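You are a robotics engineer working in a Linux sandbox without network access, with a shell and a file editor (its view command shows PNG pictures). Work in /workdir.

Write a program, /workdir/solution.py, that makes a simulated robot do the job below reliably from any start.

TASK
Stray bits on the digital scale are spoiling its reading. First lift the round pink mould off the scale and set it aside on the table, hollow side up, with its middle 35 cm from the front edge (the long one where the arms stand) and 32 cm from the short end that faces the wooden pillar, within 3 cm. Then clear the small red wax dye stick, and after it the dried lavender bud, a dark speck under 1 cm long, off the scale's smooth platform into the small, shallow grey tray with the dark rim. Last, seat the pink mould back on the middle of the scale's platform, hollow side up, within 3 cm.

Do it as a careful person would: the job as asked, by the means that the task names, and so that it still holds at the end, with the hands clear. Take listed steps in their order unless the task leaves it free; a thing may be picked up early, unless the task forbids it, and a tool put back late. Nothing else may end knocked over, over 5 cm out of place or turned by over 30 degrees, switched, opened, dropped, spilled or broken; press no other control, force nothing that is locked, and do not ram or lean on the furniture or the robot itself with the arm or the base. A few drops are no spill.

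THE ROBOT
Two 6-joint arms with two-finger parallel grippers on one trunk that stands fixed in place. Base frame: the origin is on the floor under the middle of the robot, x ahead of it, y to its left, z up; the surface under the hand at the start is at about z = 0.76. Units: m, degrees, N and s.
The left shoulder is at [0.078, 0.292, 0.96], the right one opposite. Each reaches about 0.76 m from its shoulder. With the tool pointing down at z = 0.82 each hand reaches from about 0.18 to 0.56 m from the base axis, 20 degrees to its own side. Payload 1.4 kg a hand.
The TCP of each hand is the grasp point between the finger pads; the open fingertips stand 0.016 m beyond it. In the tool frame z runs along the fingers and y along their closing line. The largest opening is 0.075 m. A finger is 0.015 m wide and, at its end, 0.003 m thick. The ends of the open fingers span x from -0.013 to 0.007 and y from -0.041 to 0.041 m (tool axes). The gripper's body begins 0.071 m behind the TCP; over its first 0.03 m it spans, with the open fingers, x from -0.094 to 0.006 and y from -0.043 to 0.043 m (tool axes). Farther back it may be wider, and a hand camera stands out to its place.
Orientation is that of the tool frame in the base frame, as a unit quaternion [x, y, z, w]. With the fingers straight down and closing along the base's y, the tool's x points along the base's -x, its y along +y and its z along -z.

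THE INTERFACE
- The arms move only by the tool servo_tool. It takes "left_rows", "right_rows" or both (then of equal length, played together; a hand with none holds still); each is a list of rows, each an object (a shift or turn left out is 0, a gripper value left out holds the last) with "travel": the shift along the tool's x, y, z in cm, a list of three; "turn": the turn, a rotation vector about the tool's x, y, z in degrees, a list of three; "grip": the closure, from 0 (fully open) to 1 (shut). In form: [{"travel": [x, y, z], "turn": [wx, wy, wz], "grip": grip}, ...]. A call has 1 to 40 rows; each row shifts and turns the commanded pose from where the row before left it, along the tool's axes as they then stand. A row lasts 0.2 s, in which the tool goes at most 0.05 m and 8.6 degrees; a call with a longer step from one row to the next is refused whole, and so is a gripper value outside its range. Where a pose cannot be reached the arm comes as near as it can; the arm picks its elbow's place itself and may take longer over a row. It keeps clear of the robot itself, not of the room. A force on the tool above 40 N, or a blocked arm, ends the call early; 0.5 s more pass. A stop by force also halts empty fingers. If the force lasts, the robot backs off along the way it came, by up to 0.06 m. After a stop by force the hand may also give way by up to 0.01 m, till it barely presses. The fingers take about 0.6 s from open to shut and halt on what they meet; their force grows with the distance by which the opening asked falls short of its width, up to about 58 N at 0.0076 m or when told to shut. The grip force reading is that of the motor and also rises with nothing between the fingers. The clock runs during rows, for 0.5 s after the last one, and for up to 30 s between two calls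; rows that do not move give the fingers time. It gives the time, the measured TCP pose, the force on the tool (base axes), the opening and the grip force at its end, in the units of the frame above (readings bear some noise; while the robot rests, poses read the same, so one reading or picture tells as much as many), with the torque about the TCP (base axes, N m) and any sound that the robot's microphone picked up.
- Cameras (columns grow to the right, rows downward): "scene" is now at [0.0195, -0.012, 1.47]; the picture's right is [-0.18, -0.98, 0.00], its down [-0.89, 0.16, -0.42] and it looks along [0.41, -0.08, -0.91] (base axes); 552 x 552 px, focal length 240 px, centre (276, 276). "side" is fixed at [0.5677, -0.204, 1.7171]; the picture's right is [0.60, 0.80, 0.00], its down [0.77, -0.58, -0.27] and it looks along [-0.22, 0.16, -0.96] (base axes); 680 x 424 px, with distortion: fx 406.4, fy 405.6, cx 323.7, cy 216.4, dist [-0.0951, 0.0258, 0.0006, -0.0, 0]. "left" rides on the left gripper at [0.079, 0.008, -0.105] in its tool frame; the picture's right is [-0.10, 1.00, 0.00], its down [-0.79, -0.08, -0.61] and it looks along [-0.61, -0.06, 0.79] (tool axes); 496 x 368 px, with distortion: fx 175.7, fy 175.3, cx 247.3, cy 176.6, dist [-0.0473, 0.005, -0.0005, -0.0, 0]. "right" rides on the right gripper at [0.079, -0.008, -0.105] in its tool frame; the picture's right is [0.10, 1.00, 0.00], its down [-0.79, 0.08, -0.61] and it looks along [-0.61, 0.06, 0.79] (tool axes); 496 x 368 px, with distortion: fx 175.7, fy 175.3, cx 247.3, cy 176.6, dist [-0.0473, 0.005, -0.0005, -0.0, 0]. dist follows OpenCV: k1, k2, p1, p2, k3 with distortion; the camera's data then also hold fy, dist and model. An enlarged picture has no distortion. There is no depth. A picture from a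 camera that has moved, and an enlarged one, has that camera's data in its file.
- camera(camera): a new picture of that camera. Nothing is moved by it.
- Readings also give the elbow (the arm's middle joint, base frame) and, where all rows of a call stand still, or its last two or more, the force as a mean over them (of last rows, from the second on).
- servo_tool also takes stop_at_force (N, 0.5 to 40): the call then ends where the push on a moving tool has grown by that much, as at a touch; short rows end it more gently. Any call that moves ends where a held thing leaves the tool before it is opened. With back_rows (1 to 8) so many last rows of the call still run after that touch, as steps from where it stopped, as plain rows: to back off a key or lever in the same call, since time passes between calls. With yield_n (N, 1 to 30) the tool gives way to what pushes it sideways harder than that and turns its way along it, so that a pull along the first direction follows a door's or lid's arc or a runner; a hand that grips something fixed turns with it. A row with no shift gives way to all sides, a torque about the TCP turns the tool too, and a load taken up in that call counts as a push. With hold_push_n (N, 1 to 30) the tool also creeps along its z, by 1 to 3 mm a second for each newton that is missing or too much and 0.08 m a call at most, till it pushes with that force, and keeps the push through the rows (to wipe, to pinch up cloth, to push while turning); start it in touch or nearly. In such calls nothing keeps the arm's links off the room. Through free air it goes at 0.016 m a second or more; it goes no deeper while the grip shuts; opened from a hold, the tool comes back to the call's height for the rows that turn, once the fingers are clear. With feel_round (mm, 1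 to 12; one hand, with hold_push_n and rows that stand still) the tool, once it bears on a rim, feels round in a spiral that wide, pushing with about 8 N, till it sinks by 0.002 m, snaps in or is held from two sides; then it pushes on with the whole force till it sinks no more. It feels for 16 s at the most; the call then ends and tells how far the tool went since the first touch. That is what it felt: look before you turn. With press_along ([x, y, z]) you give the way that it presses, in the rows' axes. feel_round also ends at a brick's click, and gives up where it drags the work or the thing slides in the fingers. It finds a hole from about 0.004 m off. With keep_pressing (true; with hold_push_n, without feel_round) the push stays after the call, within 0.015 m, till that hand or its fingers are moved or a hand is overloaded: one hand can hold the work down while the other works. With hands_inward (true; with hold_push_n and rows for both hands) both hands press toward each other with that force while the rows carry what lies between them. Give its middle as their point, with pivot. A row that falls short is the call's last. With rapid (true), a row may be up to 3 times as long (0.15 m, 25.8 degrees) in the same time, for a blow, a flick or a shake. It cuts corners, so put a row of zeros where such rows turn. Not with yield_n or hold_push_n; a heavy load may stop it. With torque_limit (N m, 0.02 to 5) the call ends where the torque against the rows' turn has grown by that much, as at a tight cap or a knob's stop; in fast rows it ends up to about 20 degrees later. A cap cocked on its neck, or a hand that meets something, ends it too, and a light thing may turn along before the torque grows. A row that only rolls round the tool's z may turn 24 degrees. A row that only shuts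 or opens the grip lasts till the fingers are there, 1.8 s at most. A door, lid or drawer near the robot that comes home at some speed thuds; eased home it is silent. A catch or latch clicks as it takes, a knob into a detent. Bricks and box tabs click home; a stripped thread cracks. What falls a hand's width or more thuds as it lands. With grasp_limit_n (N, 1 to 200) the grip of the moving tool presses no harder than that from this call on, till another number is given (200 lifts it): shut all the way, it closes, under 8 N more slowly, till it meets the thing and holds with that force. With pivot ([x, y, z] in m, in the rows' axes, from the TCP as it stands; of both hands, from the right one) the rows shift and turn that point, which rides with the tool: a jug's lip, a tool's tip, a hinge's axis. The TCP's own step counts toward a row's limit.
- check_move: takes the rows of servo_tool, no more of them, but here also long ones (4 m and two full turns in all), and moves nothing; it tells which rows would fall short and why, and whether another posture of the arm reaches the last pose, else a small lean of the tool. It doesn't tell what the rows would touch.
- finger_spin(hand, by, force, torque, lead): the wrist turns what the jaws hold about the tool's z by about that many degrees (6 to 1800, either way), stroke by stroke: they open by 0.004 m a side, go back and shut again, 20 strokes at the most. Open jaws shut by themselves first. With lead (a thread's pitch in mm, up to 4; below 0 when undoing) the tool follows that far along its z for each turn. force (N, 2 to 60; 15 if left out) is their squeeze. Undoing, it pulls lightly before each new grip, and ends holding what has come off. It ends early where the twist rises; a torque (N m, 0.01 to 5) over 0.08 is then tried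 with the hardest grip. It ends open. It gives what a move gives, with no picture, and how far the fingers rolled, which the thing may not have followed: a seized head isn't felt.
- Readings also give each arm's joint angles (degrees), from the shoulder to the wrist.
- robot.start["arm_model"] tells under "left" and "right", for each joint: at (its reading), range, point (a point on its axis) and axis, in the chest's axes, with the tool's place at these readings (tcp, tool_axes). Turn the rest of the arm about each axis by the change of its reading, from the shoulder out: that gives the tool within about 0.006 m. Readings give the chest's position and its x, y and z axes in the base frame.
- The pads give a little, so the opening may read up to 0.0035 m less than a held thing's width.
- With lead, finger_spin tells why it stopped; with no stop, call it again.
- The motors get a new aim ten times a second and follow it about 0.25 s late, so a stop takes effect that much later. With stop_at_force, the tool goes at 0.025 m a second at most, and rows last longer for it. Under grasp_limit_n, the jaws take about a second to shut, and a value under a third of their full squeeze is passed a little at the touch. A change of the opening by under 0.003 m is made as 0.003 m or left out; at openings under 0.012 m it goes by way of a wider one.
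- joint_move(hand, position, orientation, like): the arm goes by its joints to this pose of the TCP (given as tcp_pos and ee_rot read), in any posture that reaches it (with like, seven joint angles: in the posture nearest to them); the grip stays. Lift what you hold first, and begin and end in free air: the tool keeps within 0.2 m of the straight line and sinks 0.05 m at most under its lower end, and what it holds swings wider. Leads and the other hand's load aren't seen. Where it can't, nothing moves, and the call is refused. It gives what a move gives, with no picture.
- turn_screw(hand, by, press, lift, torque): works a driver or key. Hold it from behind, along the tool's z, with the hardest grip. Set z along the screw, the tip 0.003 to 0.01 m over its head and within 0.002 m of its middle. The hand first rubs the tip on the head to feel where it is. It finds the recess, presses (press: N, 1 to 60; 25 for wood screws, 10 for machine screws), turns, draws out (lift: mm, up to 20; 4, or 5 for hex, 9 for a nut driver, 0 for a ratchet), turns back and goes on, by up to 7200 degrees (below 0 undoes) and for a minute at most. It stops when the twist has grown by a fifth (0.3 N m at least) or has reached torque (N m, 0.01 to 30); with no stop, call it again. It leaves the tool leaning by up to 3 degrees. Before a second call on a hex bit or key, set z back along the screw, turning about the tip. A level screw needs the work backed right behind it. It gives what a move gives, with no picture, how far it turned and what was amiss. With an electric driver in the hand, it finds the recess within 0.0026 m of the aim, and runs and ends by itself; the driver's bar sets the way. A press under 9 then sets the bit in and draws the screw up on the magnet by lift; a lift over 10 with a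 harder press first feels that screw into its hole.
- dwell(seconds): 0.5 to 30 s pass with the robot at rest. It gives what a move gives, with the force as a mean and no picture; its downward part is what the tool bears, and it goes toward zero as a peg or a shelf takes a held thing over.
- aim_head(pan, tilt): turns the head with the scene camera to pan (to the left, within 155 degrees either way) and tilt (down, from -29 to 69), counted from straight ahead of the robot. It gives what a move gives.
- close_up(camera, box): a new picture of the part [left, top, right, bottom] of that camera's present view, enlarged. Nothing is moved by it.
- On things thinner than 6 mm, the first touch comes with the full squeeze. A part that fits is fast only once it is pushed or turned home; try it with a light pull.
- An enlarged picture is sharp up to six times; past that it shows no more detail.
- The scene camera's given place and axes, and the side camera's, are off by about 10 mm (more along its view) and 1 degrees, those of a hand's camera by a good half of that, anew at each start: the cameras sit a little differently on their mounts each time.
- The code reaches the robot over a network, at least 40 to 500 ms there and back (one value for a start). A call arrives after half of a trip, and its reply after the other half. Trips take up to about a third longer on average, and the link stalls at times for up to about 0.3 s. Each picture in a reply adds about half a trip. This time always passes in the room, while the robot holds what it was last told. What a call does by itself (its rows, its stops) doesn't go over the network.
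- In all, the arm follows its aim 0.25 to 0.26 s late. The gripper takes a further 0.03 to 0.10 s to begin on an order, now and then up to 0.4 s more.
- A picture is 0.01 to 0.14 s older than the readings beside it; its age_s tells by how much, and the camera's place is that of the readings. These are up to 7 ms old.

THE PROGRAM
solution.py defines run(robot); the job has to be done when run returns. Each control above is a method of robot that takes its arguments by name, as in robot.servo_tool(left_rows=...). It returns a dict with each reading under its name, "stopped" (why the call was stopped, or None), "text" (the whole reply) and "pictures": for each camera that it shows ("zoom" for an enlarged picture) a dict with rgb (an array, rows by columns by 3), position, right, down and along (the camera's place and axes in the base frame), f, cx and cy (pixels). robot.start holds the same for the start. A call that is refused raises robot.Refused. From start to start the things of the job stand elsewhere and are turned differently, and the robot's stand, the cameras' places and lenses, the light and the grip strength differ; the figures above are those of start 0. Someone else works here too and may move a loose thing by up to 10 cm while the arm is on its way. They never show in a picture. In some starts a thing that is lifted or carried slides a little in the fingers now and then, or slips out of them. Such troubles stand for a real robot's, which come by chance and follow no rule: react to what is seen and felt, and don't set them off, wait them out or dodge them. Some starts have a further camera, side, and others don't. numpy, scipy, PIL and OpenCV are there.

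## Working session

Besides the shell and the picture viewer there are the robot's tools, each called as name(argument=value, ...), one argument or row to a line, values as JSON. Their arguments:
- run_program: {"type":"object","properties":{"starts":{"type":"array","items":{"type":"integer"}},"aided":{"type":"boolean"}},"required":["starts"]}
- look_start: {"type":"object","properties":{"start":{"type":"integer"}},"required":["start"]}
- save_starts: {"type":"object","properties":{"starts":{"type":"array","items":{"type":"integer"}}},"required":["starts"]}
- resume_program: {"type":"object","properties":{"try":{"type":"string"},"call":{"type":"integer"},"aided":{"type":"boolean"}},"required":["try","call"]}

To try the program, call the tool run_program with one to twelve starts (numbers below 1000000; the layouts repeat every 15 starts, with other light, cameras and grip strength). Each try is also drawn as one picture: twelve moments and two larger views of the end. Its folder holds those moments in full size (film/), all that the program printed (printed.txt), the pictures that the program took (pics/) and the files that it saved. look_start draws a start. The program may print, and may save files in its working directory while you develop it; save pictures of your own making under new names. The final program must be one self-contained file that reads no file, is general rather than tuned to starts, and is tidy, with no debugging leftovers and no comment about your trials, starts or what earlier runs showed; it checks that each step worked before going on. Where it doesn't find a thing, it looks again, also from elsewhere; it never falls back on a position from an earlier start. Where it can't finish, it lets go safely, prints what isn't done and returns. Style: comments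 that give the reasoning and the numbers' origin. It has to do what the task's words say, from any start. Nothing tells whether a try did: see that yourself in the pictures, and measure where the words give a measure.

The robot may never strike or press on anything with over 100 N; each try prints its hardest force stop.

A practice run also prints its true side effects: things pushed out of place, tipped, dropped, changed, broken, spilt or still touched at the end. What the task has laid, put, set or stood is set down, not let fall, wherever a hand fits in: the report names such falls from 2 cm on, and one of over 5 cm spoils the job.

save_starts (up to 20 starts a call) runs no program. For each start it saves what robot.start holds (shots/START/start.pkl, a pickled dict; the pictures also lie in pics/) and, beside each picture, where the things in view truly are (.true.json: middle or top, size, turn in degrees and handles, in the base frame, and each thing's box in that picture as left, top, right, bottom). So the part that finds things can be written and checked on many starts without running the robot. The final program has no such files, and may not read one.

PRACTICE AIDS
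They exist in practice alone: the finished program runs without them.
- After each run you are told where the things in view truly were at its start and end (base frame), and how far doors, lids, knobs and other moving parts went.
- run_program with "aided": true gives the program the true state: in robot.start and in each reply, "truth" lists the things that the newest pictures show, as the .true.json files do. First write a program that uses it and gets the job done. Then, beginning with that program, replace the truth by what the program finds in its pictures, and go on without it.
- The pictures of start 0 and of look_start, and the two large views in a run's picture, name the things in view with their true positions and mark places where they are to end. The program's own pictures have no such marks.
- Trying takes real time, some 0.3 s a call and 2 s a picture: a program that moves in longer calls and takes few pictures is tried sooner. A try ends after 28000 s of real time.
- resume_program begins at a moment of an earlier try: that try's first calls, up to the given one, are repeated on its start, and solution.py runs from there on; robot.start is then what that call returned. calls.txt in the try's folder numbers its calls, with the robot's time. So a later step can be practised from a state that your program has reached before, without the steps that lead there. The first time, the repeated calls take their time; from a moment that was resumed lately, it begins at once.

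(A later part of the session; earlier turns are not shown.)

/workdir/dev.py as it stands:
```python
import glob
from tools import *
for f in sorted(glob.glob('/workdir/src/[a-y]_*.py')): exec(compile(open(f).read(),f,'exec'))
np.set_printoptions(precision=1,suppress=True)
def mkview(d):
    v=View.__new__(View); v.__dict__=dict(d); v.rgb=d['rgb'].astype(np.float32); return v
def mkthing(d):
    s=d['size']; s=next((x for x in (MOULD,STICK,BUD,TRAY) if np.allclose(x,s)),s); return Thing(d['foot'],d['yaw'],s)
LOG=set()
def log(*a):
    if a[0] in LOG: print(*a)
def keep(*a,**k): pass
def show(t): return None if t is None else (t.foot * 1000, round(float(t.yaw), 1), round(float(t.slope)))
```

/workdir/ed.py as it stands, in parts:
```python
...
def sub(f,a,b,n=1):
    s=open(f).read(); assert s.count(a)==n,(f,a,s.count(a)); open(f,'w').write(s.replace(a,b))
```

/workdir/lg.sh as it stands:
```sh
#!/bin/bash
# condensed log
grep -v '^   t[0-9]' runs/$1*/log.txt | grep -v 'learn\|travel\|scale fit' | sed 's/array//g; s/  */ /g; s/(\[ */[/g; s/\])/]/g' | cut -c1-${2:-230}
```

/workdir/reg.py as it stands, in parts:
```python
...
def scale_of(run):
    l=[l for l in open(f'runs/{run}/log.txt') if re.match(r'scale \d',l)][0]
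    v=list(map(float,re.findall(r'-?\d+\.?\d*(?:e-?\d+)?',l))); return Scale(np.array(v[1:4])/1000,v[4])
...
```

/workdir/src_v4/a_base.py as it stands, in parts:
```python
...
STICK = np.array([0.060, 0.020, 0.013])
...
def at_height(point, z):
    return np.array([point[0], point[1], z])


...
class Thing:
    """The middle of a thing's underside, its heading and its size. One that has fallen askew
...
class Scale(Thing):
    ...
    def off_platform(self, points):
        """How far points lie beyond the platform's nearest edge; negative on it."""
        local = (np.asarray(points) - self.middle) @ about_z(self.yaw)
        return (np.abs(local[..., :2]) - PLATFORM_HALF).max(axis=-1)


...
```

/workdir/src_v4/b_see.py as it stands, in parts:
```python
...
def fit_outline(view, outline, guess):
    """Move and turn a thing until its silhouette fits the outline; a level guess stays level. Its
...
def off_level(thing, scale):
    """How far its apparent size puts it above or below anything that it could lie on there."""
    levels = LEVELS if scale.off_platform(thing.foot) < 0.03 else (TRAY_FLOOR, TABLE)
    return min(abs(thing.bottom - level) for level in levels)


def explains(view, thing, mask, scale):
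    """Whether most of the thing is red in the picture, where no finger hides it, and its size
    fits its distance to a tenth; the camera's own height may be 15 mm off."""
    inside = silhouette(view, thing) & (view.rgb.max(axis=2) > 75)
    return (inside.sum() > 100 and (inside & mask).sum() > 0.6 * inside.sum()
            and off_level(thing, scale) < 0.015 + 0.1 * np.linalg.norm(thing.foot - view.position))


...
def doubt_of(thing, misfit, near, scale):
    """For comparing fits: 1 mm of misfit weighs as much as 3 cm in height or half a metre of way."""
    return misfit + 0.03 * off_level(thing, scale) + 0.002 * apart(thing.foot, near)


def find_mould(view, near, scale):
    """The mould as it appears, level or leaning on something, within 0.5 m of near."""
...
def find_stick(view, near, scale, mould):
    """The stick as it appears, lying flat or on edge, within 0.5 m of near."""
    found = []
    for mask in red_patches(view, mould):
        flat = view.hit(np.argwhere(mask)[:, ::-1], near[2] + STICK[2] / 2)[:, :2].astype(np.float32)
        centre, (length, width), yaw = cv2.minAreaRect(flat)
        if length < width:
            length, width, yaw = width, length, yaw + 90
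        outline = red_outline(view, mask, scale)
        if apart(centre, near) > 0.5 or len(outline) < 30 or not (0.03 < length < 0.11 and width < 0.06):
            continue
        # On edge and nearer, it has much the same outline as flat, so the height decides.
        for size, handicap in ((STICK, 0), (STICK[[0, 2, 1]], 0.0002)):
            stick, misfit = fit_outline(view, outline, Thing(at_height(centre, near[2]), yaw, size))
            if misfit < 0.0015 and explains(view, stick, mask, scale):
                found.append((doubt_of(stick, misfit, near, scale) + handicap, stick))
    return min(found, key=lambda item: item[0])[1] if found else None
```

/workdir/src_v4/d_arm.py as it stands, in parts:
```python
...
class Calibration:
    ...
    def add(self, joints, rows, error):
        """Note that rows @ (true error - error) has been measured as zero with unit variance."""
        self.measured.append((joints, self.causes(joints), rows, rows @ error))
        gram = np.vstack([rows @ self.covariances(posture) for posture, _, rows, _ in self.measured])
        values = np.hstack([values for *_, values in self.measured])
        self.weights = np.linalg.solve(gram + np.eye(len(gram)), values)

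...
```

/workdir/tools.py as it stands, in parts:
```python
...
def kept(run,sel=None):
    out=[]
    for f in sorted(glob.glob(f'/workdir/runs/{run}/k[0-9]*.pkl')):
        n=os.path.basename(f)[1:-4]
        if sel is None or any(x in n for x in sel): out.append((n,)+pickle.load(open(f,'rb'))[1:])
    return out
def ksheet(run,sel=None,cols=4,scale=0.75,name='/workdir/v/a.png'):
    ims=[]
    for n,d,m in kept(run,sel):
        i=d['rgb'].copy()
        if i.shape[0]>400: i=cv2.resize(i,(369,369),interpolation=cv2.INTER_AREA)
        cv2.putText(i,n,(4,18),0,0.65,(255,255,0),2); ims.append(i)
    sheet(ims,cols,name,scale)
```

View /workdir/v/a.png

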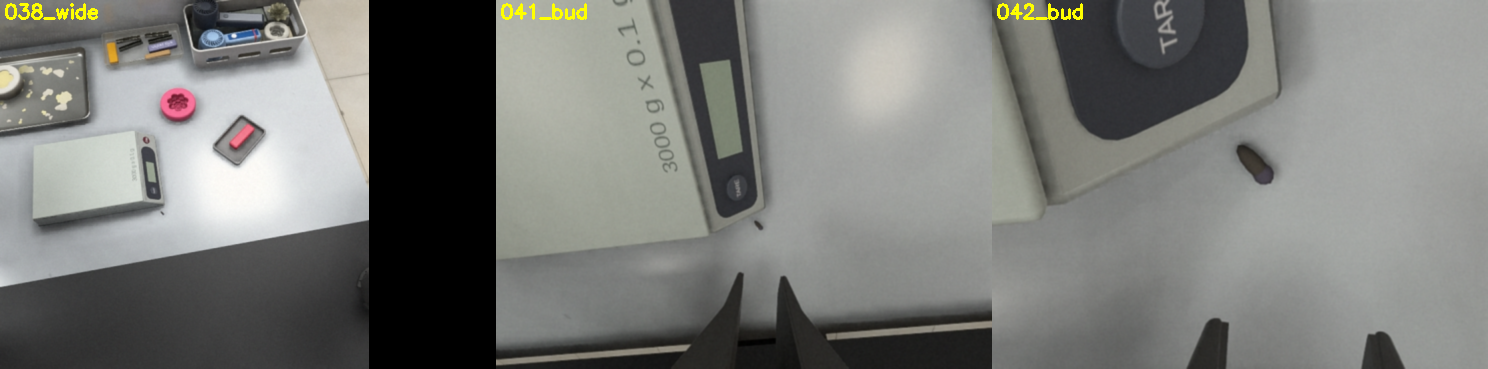

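```bash
cd /workdir && ./lg.sh 021_start2 220 | sed -n 12,62p; python -c "
from tools import *
ksheet('021_start2',['011','013','014','015','016','017','018','019','021','022','023','024'],4,0.75)"
```

```text
 neighbour stick ([418.9, 54.3, 801. ], 179.3) was ([420.7, 51.7, 801. ], 179.3)
 neighbour bud None was ([354. , 56.9, 801. ], 86.5)
 inspect mould ([394.2, 150. , 801.3], 0.0) was ([395.4, 150.4, 801. ], 0.0)
 neighbour stick ([418.7, 55.2, 801. ], 179.4) was ([418.9, 54.3, 801. ], 179.3)
 neighbour bud None was ([354. , 56.9, 801. ], 86.5)
 inspect mould ([395.5, 152.1, 800.7], 0.0) was ([394.3, 150.2, 801. ], 0.0)
 choose mould cost 0 [516.5 -86.1 766. ] yaw 25 27
 route [-2.1 40.9] [-134.9 13.1] [-136.9 -166.9] [ 12.7 -198.7] [ 103. -169.7] [ 121.8 -193.5]
DROP mould at [-89.2 25.9 31.3] off 18
TROUBLE dropped on purpose
SURVEY {'tray': ([471.4, -189.1, 760. ], -55.3), 'mould': ([293.6, 130.4, 779.4], 178.4, 'SLOPE 35'), 'stick': ([420.8, 51.6, 801. ], 179.2), 'bud': ([354.1, 56.9, 801. ], 87.0)} marks 0
 choose mould cost 15 [514.2 -87.2 766. ] yaw 25 15
 choose mould cost 155 [290.5 130.5 785.4] yaw 358 27
 inspect mould ([294.3, 130.5, 785.4], -176.9, 'SLOPE 59') was ([293.6, 130.4, 779.4], 178.4, 'SLOPE 35')
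 choose mould cost 155 [290.2 130.3 792.3] yaw 3 27
 inspect mould ([295.9, 129.6, 785.5], -173.3, 'SLOPE 58') was ([293.4, 130.4, 786.3], -176.9, 'SLOPE 59')
 inspect mould ([297.6, 130. , 782.7], -178.9, 'SLOPE 39') was ([295.4, 129.6, 786. ], -173.3, 'SLOPE 58')
 choose mould cost 123 [296.4 130.2 787.1] yaw 1 27
 inspect mould ([295. , 130. , 784.7], -174.2, 'SLOPE 56') was ([299.5, 130.2, 781.1], -178.9, 'SLOPE 39')
 choose mould cost 151 [291. 129.6 791.6] yaw 6 27
 inspect mould ([294.5, 130.4, 784.6], -179.0, 'SLOPE 36') was ([294.2, 129.9, 785.6], -174.2, 'SLOPE 56')
TROUBLE the mould keeps moving
SURVEY {'tray': ([471.4, -188.9, 760. ], -55.2), 'mould': ([293.7, 130.5, 779.4], 178.6, 'SLOPE 35'), 'stick': ([420.7, 51.7, 801. ], 179.2), 'bud': ([354.1, 56.9, 801. ], 87.9)} marks 0
 choose mould cost 15 [514.2 -87.2 766. ] yaw 25 15
 choose mould cost 154 [290.5 130.6 785.4] yaw 359 27
 inspect mould ([294.5, 130.2, 785.3], -176.0, 'SLOPE 58') was ([293.7, 130.5, 779.4], 178.6, 'SLOPE 35')
 choose mould cost 153 [290.6 129.9 792. ] yaw 4 27
 inspect mould ([296. , 129.6, 785.6], -171.4, 'SLOPE 57') was ([293.7, 130.1, 786. ], -176.0, 'SLOPE 58')
 inspect mould ([297.5, 129.8, 782.5], -179.3, 'SLOPE 40') was ([295.7, 129.6, 785.8], -171.4, 'SLOPE 57')
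 choose mould cost 125 [295.8 130. 787.3] yaw 1 27
 inspect mould ([294.9, 130. , 784.7], -174.2, 'SLOPE 54') was ([299. , 130. , 781.3], -179.3, 'SLOPE 40')
 inspect mould ([295.5, 130.6, 782.8], -179.5, 'SLOPE 40') was ([294.4, 130. , 785.3], -174.2, 'SLOPE 54')
TROUBLE a finger has landed on something
SURVEY {'tray': ([471.4, -189. , 760. ], -55.4), 'mould': ([293.5, 130.4, 779.7], 177.0, 'SLOPE 35'), 'stick': ([420.8, 51.7, 801. ], 179.2), 'bud': ([354.1, 56.9, 801. ], 87.9)} marks 0
 choose mould cost 15 [514.2 -87.2 766. ] yaw 25 15
 choose mould cost 158 [290.4 130.5 785.7] yaw 357 27
 inspect mould ([294.6, 130. , 785.2], -176.4, 'SLOPE 55') was ([293.5, 130.4, 779.7], 177.0, 'SLOPE 35')
 choose mould cost 150 [291.1 129.8 791.5] yaw 4 27
 inspect mould ([296.9, 129. , 785.2], -170.8, 'SLOPE 54') was ([294.3, 130. , 785.5], -176.4, 'SLOPE 55')
 inspect mould ([297.4, 130.1, 782.4], -178.6, 'SLOPE 39') was ([296.8, 129. , 785.3], -170.8, 'SLOPE 54')
 choose mould cost 126 [295.8 130.3 787.1] yaw 1 27
 inspect mould ([295. , 129.8, 784.5], -171.7, 'SLOPE 51') was ([299. , 130.4, 781.1], -178.6, 'SLOPE 39')
 inspect mould ([295.6, 131.1, 782.8], -178.9, 'SLOPE 40') was ([294.9, 129.8, 784.6], -171.7, 'SLOPE 51')
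TROUBLE a finger has landed on something
SURVEY {'tray': ([471.4, -188.9, 760. ], -55.2), 'mould': ([293.6, 130.4, 779.5], 177.5, 'SLOPE 35'), 'stick': ([420.7, 51.7, 801. ], 179.2), 'bud': ([354.1, 56.9, 801. ], 87.9)} marks 0
 choose mould cost 15 [514.2 -87.2 766. ] yaw 25 15
 choose mould cost 157 [290.5 130.5 785.5] yaw 358 27
 inspect mould ([294.5, 130.5, 785.2], -179.0, 'SLOPE 58') was ([293.6, 130.4, 779.5], 177.5, 'SLOPE 35')
 choose mould cost 153 [290.4 130.4 792.1] yaw 1 27
 inspect mould ([295. , 129.9, 785.8], -175.3, 'SLOPE 57') was ([293.5, 130.5, 786.1], -179.0, 'SLOPE 58')
 inspect mould ([297.4, 129.7, 783.1], -179.7, 'SLOPE 39') was ([295. , 129.9, 785.9], -175.3, 'SLOPE 57')
```

View /workdir/v/a.png

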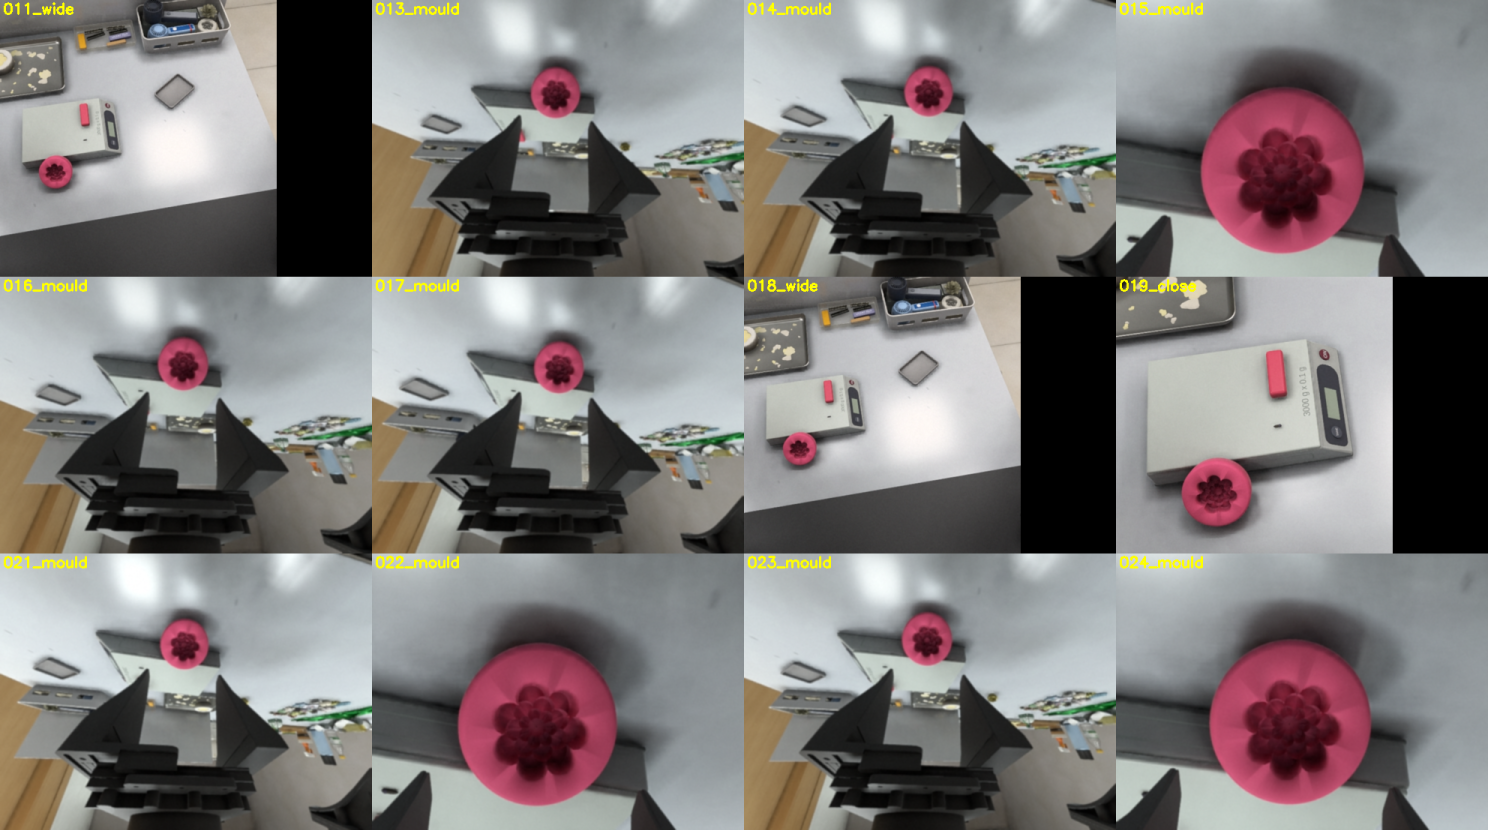

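```bash
cd /workdir && sed -n 122,137p runs/021_start2/log.txt | sed 's/array//g; s/  */ /g' | cut -c1-260; ./lg.sh 021_start3 200 | tail -12;  python -c "
from tools import *
ks=kept('021_start3'); print([k[0] for k in ks])"
```

```text
 t147 n1 tip [270.4 130.8 863.6] yaw 2 tilt 26.6 roll 1.4 lag [-3.4 1.1 7. ] el 65 Fz -1.1 gap 75.1 0.0 
 inspect mould (([294.9, 130. , 784.7]), -174.2, 'SLOPE 54') was (([299. , 130. , 781.3]), -179.3, 'SLOPE 40')
 t149 n2 tip [270.3 129.2 849.9] yaw 3 tilt 26.6 roll 0.7 lag [-2.8 1.5 5.8] el 67 Fz 0.0 gap 75.1 0.0 
 t150 n1 tip [270.3 129.4 847.5] yaw 3 tilt 27.0 roll 0.6 lag [-2.2 2.7 9.1] el 68 Fz 1.9 gap 75.1 0.0 
 t151 n1 tip [269. 126.8 838.8] yaw 4 tilt 27.0 roll 0.1 lag [-2.9 1.3 4.8] el 70 Fz 1.2 gap 75.1 0.0 
 inspect mould (([295.5, 130.6, 782.8]), -179.5, 'SLOPE 40') was (([294.4, 130. , 785.3]), -174.2, 'SLOPE 54')
 t153 n2 tip [270.8 130.3 827.9] yaw 4 tilt 26.9 roll 0.4 lag [-3. 2.5 8.9] el 70 Fz 1.2 gap 75.1 0.1 
 t154 n2 tip [271.6 130.3 812.2] yaw 3 tilt 27.0 roll -0.0 lag [-3. 2.3 8.2] el 71 Fz 0.1 gap 75.1 0.1 
 t155 n2 tip [271.3 131.3 802.2] yaw 2 tilt 27.1 roll 0.3 lag [-3.6 3.1 9.7] el 72 Fz 1.7 gap 75.1 0.0 
 t156 n1 tip [270.4 128.8 791.5] yaw 2 tilt 26.6 roll -0.5 lag [-5. 1. 5.5] el 72 Fz 0.5 gap 75.1 0.1 
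 t156 n1 tip [270.3 128.8 791. ] yaw 2 tilt 26.6 roll -0.6 lag [-6.1 -0.1 8. ] el 72 Fz 0.6 gap 75.1 0.1 
 t157 n1 tip [270.3 128.8 791.1] yaw 2 tilt 26.6 roll -0.6 lag [-6.1 -0.1 11.1] el 72 Fz -0.7 gap 75.1 0.1 
 t158 n1 tip [270.3 128.9 791.1] yaw 2 tilt 26.6 roll -0.6 lag [-6.1 -0. 14.1] el 72 Fz -0.1 gap 75.1 0.1 
 t159 n1 tip [269.6 128.6 792.8] yaw 2 tilt 26.5 roll -0.7 lag [-6.9 -0.3 7.2] el 71 Fz -0.6 gap 75.1 0.1 
TROUBLE a finger has landed on something
 t160 n1 tip [270.3 128.4 793.3] yaw 2 tilt 26.5 roll -0.7 lag [-6.2 -0.5 7.7] el 71 Fz -0.9 gap 75.1 0.1 
SURVEY {'tray': ([448.1, -178.6, 760. ], -62.5), 'mould': ([474.8, -66.7, 760. ], 0.0), 'stick': ([258.8, 60.4, 760. ], 171.0), 'bud': ([301.2, 71.3, 801. ], 87.8)} marks 0
 choose stick cost 28 [ 451.7 -174.8 765. ] yaw -62 0
 choose stick cost 225 [266.4 59.2 762. ] yaw 171 0
 inspect stick None was ([258.8, 60.4, 760. ], 171.0)
TROUBLE the stick is not where it was
SURVEY {'tray': ([448.1, -178.7, 760. ], -62.5), 'mould': ([474.9, -66.7, 760. ], 0.0), 'stick': ([258.8, 60.4, 760. ], 171.0), 'bud': ([301.2, 71.2, 801. ], 88.3)} marks 0
 choose stick cost 28 [ 451.8 -174.8 765. ] yaw -62 0
 choose stick cost 225 [266.4 59.2 762. ] yaw 171 0
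 inspect stick None was ([258.8, 60.4, 760. ], 171.0)
TROUBLE the stick is not where it was
SURVEY {'tray': ([448.1, -178.7, 760. ], -62.5), 'mould': ([474.9, -66.7, 760. ], 0.0), 'stick': ([258.8, 60.4, 760. ], 170.9), 'bud': ([301.2, 71.2, 801. ], 88.3)} marks 0
GIVEUP eight tries were not enough
['001_wide', '002_close', '003_calib', '004_calib', '005_calib', '006_mould', '007_around', '008_mould', '009_around', '010_mould', '011_wide', '012_close', '013_wide', '014_close', '015_mould', '016_mould', '017_mould', '018_wide', '019_close', '020_stick', '021_around', '022_stick', '023_around', '024_wide', '025_close', '026_stick', '027_wide', '028_close', '029_stick', '030_wide', '031_close', '032_stick', '033_wide', '034_close', '035_stick', '036_wide', '037_close', '038_stick', '039_wide', '040_close', '041_stick', '042_wide', '043_close', '044_stick', '045_wide', '046_close']
```

```bash
cd /workdir && python -c "
from tools import *
ksheet('021_start3',['024','025','026'],3,1)"
```

```text
(no output)
```

View /workdir/v/a.png

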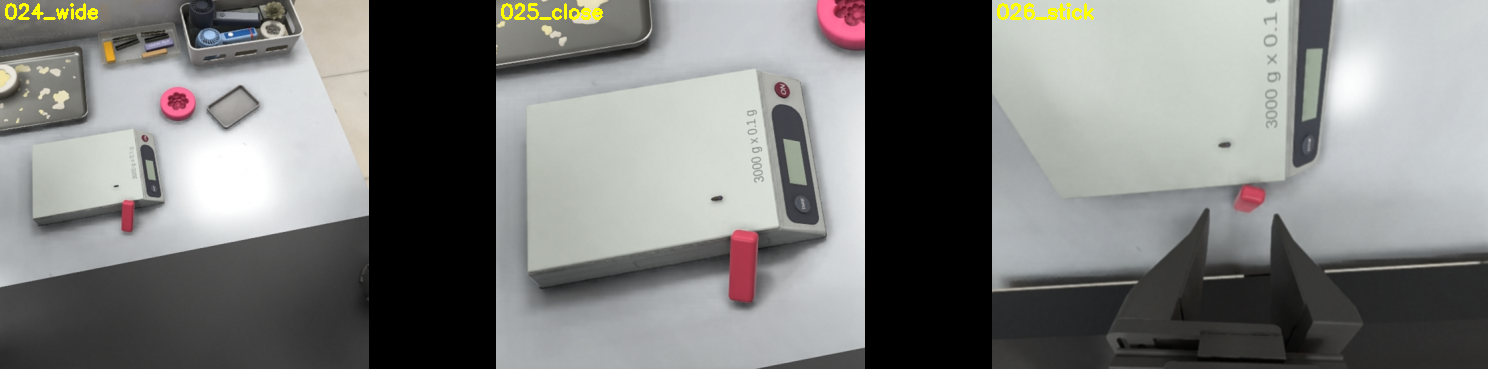

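```bash
cd /workdir && cat ed.py reg.py reg2.py rep.py
```

```text
A,B,C,D,J,M=['/workdir/src/'+x for x in ('a_base.py','b_see.py','c_see2.py','d_arm.py','e_job.py','y_main.py')]
def sub(f,a,b,n=1):
    s=open(f).read(); assert s.count(a)==n,(f,a,s.count(a)); open(f,'w').write(s.replace(a,b))
from dev import *
import re,sys
from multiprocessing import Pool
def scale_of(run):
    l=[l for l in open(f'runs/{run}/log.txt') if re.match(r'scale \d',l)][0]
    v=list(map(float,re.findall(r'-?\d+\.?\d*(?:e-?\d+)?',l))); return Scale(np.array(v[1:4])/1000,v[4])
def go(a):
    run,n,d,m=a; scale=scale_of(run); view=mkview(d)
    near=m['known']['foot'] if 'known' in m else scale.middle
    far=Scale(np.array([5.,5,0]),0)
    out=[]
    for sc in (far,scale):
        mould=find_mould(view,near,sc); stick=find_stick(view,near,sc,mould) if 'mould' not in n else None
        out.append((mould if 'stick' not in n and 'around' not in n else None,stick))
    return run,n,[[None if t is None else np.r_[t.foot*1000,t.slope] for t in o] for o in out]
if __name__=='__main__':
    jobs=[(os.path.basename(r),*k) for p in sys.argv[1:] for r in sorted(glob.glob('runs/'+p)) for k in kept(os.path.basename(r),['wide','mould','stick','around'])]
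    cv2.setNumThreads(1)
    with Pool(8) as p: res=p.map(go,jobs)
    print(len(res))
    for run,n,(a,b) in res:
        for nm,x,y in zip(('mould','stick'),a,b):
            if (x is None)!=(y is None) or x is not None and np.abs(x-y).max()>1: print(run,n,nm,x,y)
from reg import *
def go2(a):
    run,n,d,m=a; scale=scale_of(run); view=mkview(d)
    near=m['known']['foot'] if 'known' in m else scale.middle
    mould=find_mould(view,near,scale); stick=find_stick(view,near,scale,mould) if 'mould' not in n else None
    return (run,n),([None if t is None else np.r_[t.foot*1000,t.slope] for t in (mould,stick)],near*1000)
if __name__=='__main__':
    jobs=[(os.path.basename(r),*k) for p in sys.argv[2:] for r in sorted(glob.glob('runs/'+p)) for k in kept(os.path.basename(r),['wide','mould','stick','around'])]
    cv2.setNumThreads(1)
    with Pool(2) as p: res=dict(p.map(go2,jobs,chunksize=8))
    pickle.dump(res,open(sys.argv[1],'wb')); print(len(res))
import pickle,numpy as np,sys
np.set_printoptions(precision=0,suppress=True)
r=pickle.load(open(sys.argv[1],'rb')); old=pickle.load(open(sys.argv[2],'rb')) if len(sys.argv)>2 else {}
for (run,n),((m,s),near) in r.items():
    bad=[]
    if (run,n) in old:
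        for x,y in zip((m,s),old[(run,n)][0]):
            if (x is None)!=(y is None) or x is not None and np.abs(x-y).max()>1: bad.append(('was',y))
    else:
        if 'mould' in n and (m is None or np.linalg.norm((m[:3]-near)[:2])>20): bad.append('M')
        if 'stick' in n and (s is None or np.linalg.norm((s[:3]-near)[:2])>20): bad.append('S')
        if 'wide' in n and (s is None or m is None): bad.append('W')
        if m is not None and m[3]>0: bad.append('L')
    if bad: print(run,n,bad,m,s,near)
```

```bash
cd /workdir && python - <<'E'
from ed import *
sub(B,'''    """The stick as it appears, lying flat or on edge, within 0.5 m of near."""''','''    """The stick as it appears, flat, on edge or leaning on the scale, within 0.5 m of near."""''')
sub(B,"not (0.03 < length < 0.11 and width < 0.06)","not (0.02 < length < 0.11 and width < 0.06)")
sub(B,'''        for size, handicap in ((STICK, 0), (STICK[[0, 2, 1]], 0.0002)):
            stick, misfit = fit_outline(view, outline, Thing(at_height(centre, near[2]), yaw, size))
            if misfit < 0.0015 and explains(view, stick, mask, scale):
                found.append((doubt_of(stick, misfit, near, scale) + handicap, stick))
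''','''        foot = at_height(centre, near[2])
        fits = [fit_outline(view, outline, Thing(foot, yaw, size)) for size in (STICK, STICK[[0, 2, 1]])]
        if scale.off_platform(foot) < 0.06 and min(doubt_of(*fit, fit[0].foot, scale) for fit in fits) > 0.0005:
            fits += [fit_outline(view, outline, Thing(foot, way, STICK, 50, way))
                     for way in scale.yaw + np.arange(0, 360, 90)]
        for stick, misfit in fits:
            log('stickfit', stick.foot * 1000, 'yaw %.0f down %.0f slope %.0f mis %.2f off %.1f' % (stick.yaw, stick.downhill, stick.slope, misfit * 1000, off_level(stick, scale) * 1000), explains(view, stick, mask, scale)) if 'stickfit' in LOG else 0 #DBG
            possible = not stick.slope or 20 < stick.slope < 100 and 0 < scale.off_platform(stick.foot) < 0.04
            if possible and misfit < 0.0015 and explains(view, stick, mask, scale):
                handicap = 0.0002 * (stick.size is not STICK) + 0.0003 * (stick.slope > 0)
                found.append((doubt_of(stick, misfit, near, scale) + handicap, stick))
''')
E
cat > f8.py <<'E'
from reg import *
import dev
dev.LOG.add('stickfit')
run=sys.argv[1]; scale=scale_of(run); print(scale.middle*1000)
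for n,d,m in kept(run,sys.argv[2:]):
    v=mkview(d); near=m['known']['foot'] if 'known' in m else scale.middle
    print(n); print('  ->',show(find_stick(v,near,scale,find_mould(v,near,scale))))
E
python f8.py 021_start3 020 022 024 025 026 029
```

```text
[340.7 122.8 801. ]
020_stick
stickfit [366.3  68.2 800.7] yaw 1 down 0 slope 0 mis 0.36 off 0.3 True
stickfit [346.8  65.4 853.1] yaw 1 down 0 slope 0 mis 0.53 off 52.1 False
  -> (array([366.3,  68.2, 800.7]), 1.0, 0)
022_stick
stickfit [365.8  68.1 800.9] yaw 1 down 0 slope 0 mis 0.08 off 0.1 True
stickfit [348.7  65.4 838. ] yaw 1 down 0 slope 0 mis 0.43 off 37.0 False
stickfit [331.4  24.6 903. ] yaw 157 down 0 slope 0 mis 0.26 off 102.0 False
stickfit [332.7  27.8 903. ] yaw 157 down 0 slope 0 mis 0.26 off 102.0 False
stickfit [345.9  17.3 872.1] yaw -12 down 20 slope 50 mis 0.13 off 52.9 False
stickfit [343.1  19.9 898.7] yaw -2 down -1 slope 94 mis 0.15 off 74.0 False
stickfit [339.9  20.5 900.9] yaw 176 down 175 slope 88 mis 0.17 off 76.3 False
stickfit [429.6 -18.4 801.3] yaw 308 down -88 slope 68 mis 0.25 off 17.2 True
  -> (array([365.8,  68.1, 800.9]), 0.9, 0)
024_wide
stickfit [254.5  59.2 772.2] yaw 171 down 0 slope 0 mis 0.40 off 9.2 True
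stickfit [194.7  37.7 970.2] yaw 171 down 0 slope 0 mis 0.34 off 207.2 False
stickfit [256.5  60.4 763. ] yaw -10 down -83 slope 29 mis 0.35 off 2.9 True
stickfit [ 153.4   15.7 1043.7] yaw 81 down 91 slope 37 mis 5.63 off 265.3 False
stickfit [245.5  60.3 774.6] yaw 159 down 164 slope 68 mis 0.12 off 8.2 True
stickfit [ 182.7   33.8 1011.7] yaw 338 down -99 slope 97 mis 0.31 off 239.6 False
  -> (array([245.5,  60.3, 774.6]), 159.1, 68)
025_close
stickfit [259.1  60.5 757.5] yaw 171 down 0 slope 0 mis 0.29 off 2.5 True
stickfit [197.4  38.6 961.2] yaw 171 down 0 slope 0 mis 0.32 off 198.2 False
  -> (array([259.1,  60.5, 757.5]), 170.8, 0)
026_stick
stickfit [248.9  46.7 761.7] yaw 141 down 0 slope 0 mis 1.21 off 1.3 False
stickfit [274.6  41.1 802.7] yaw 135 down 0 slope 0 mis 1.49 off 1.7 False
stickfit [237.9  57.3 766. ] yaw -20 down 161 slope 48 mis 0.29 off 12.6 True
stickfit [256.8  51.6 793.2] yaw 57 down -107 slope 71 mis 0.63 off 6.9 True
stickfit [237.9  57.3 766. ] yaw 160 down 161 slope 48 mis 0.29 off 12.6 True
stickfit [237.8  57.3 765.9] yaw 340 down 161 slope 48 mis 0.29 off 12.7 True
  -> (array([237.9,  57.3, 766. ]), 159.5, 48)
029_stick
stickfit [247.1  46.9 758.8] yaw 141 down 0 slope 0 mis 1.30 off 1.2 False
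stickfit [275.8  40.8 803.3] yaw 135 down 0 slope 0 mis 1.49 off 2.3 False
stickfit [236.3  57.5 763.7] yaw -21 down 160 slope 48 mis 0.32 off 14.8 True
stickfit [254.   51.7 788.5] yaw 56 down -108 slope 71 mis 0.59 off 2.2 True
stickfit [236.4  57.5 763.7] yaw 159 down 160 slope 48 mis 0.32 off 14.8 True
stickfit [236.3  57.5 763.6] yaw 339 down 160 slope 48 mis 0.33 off 14.9 True
  -> (array([254. ,  51.7, 788.5]), 55.9, 71)
```

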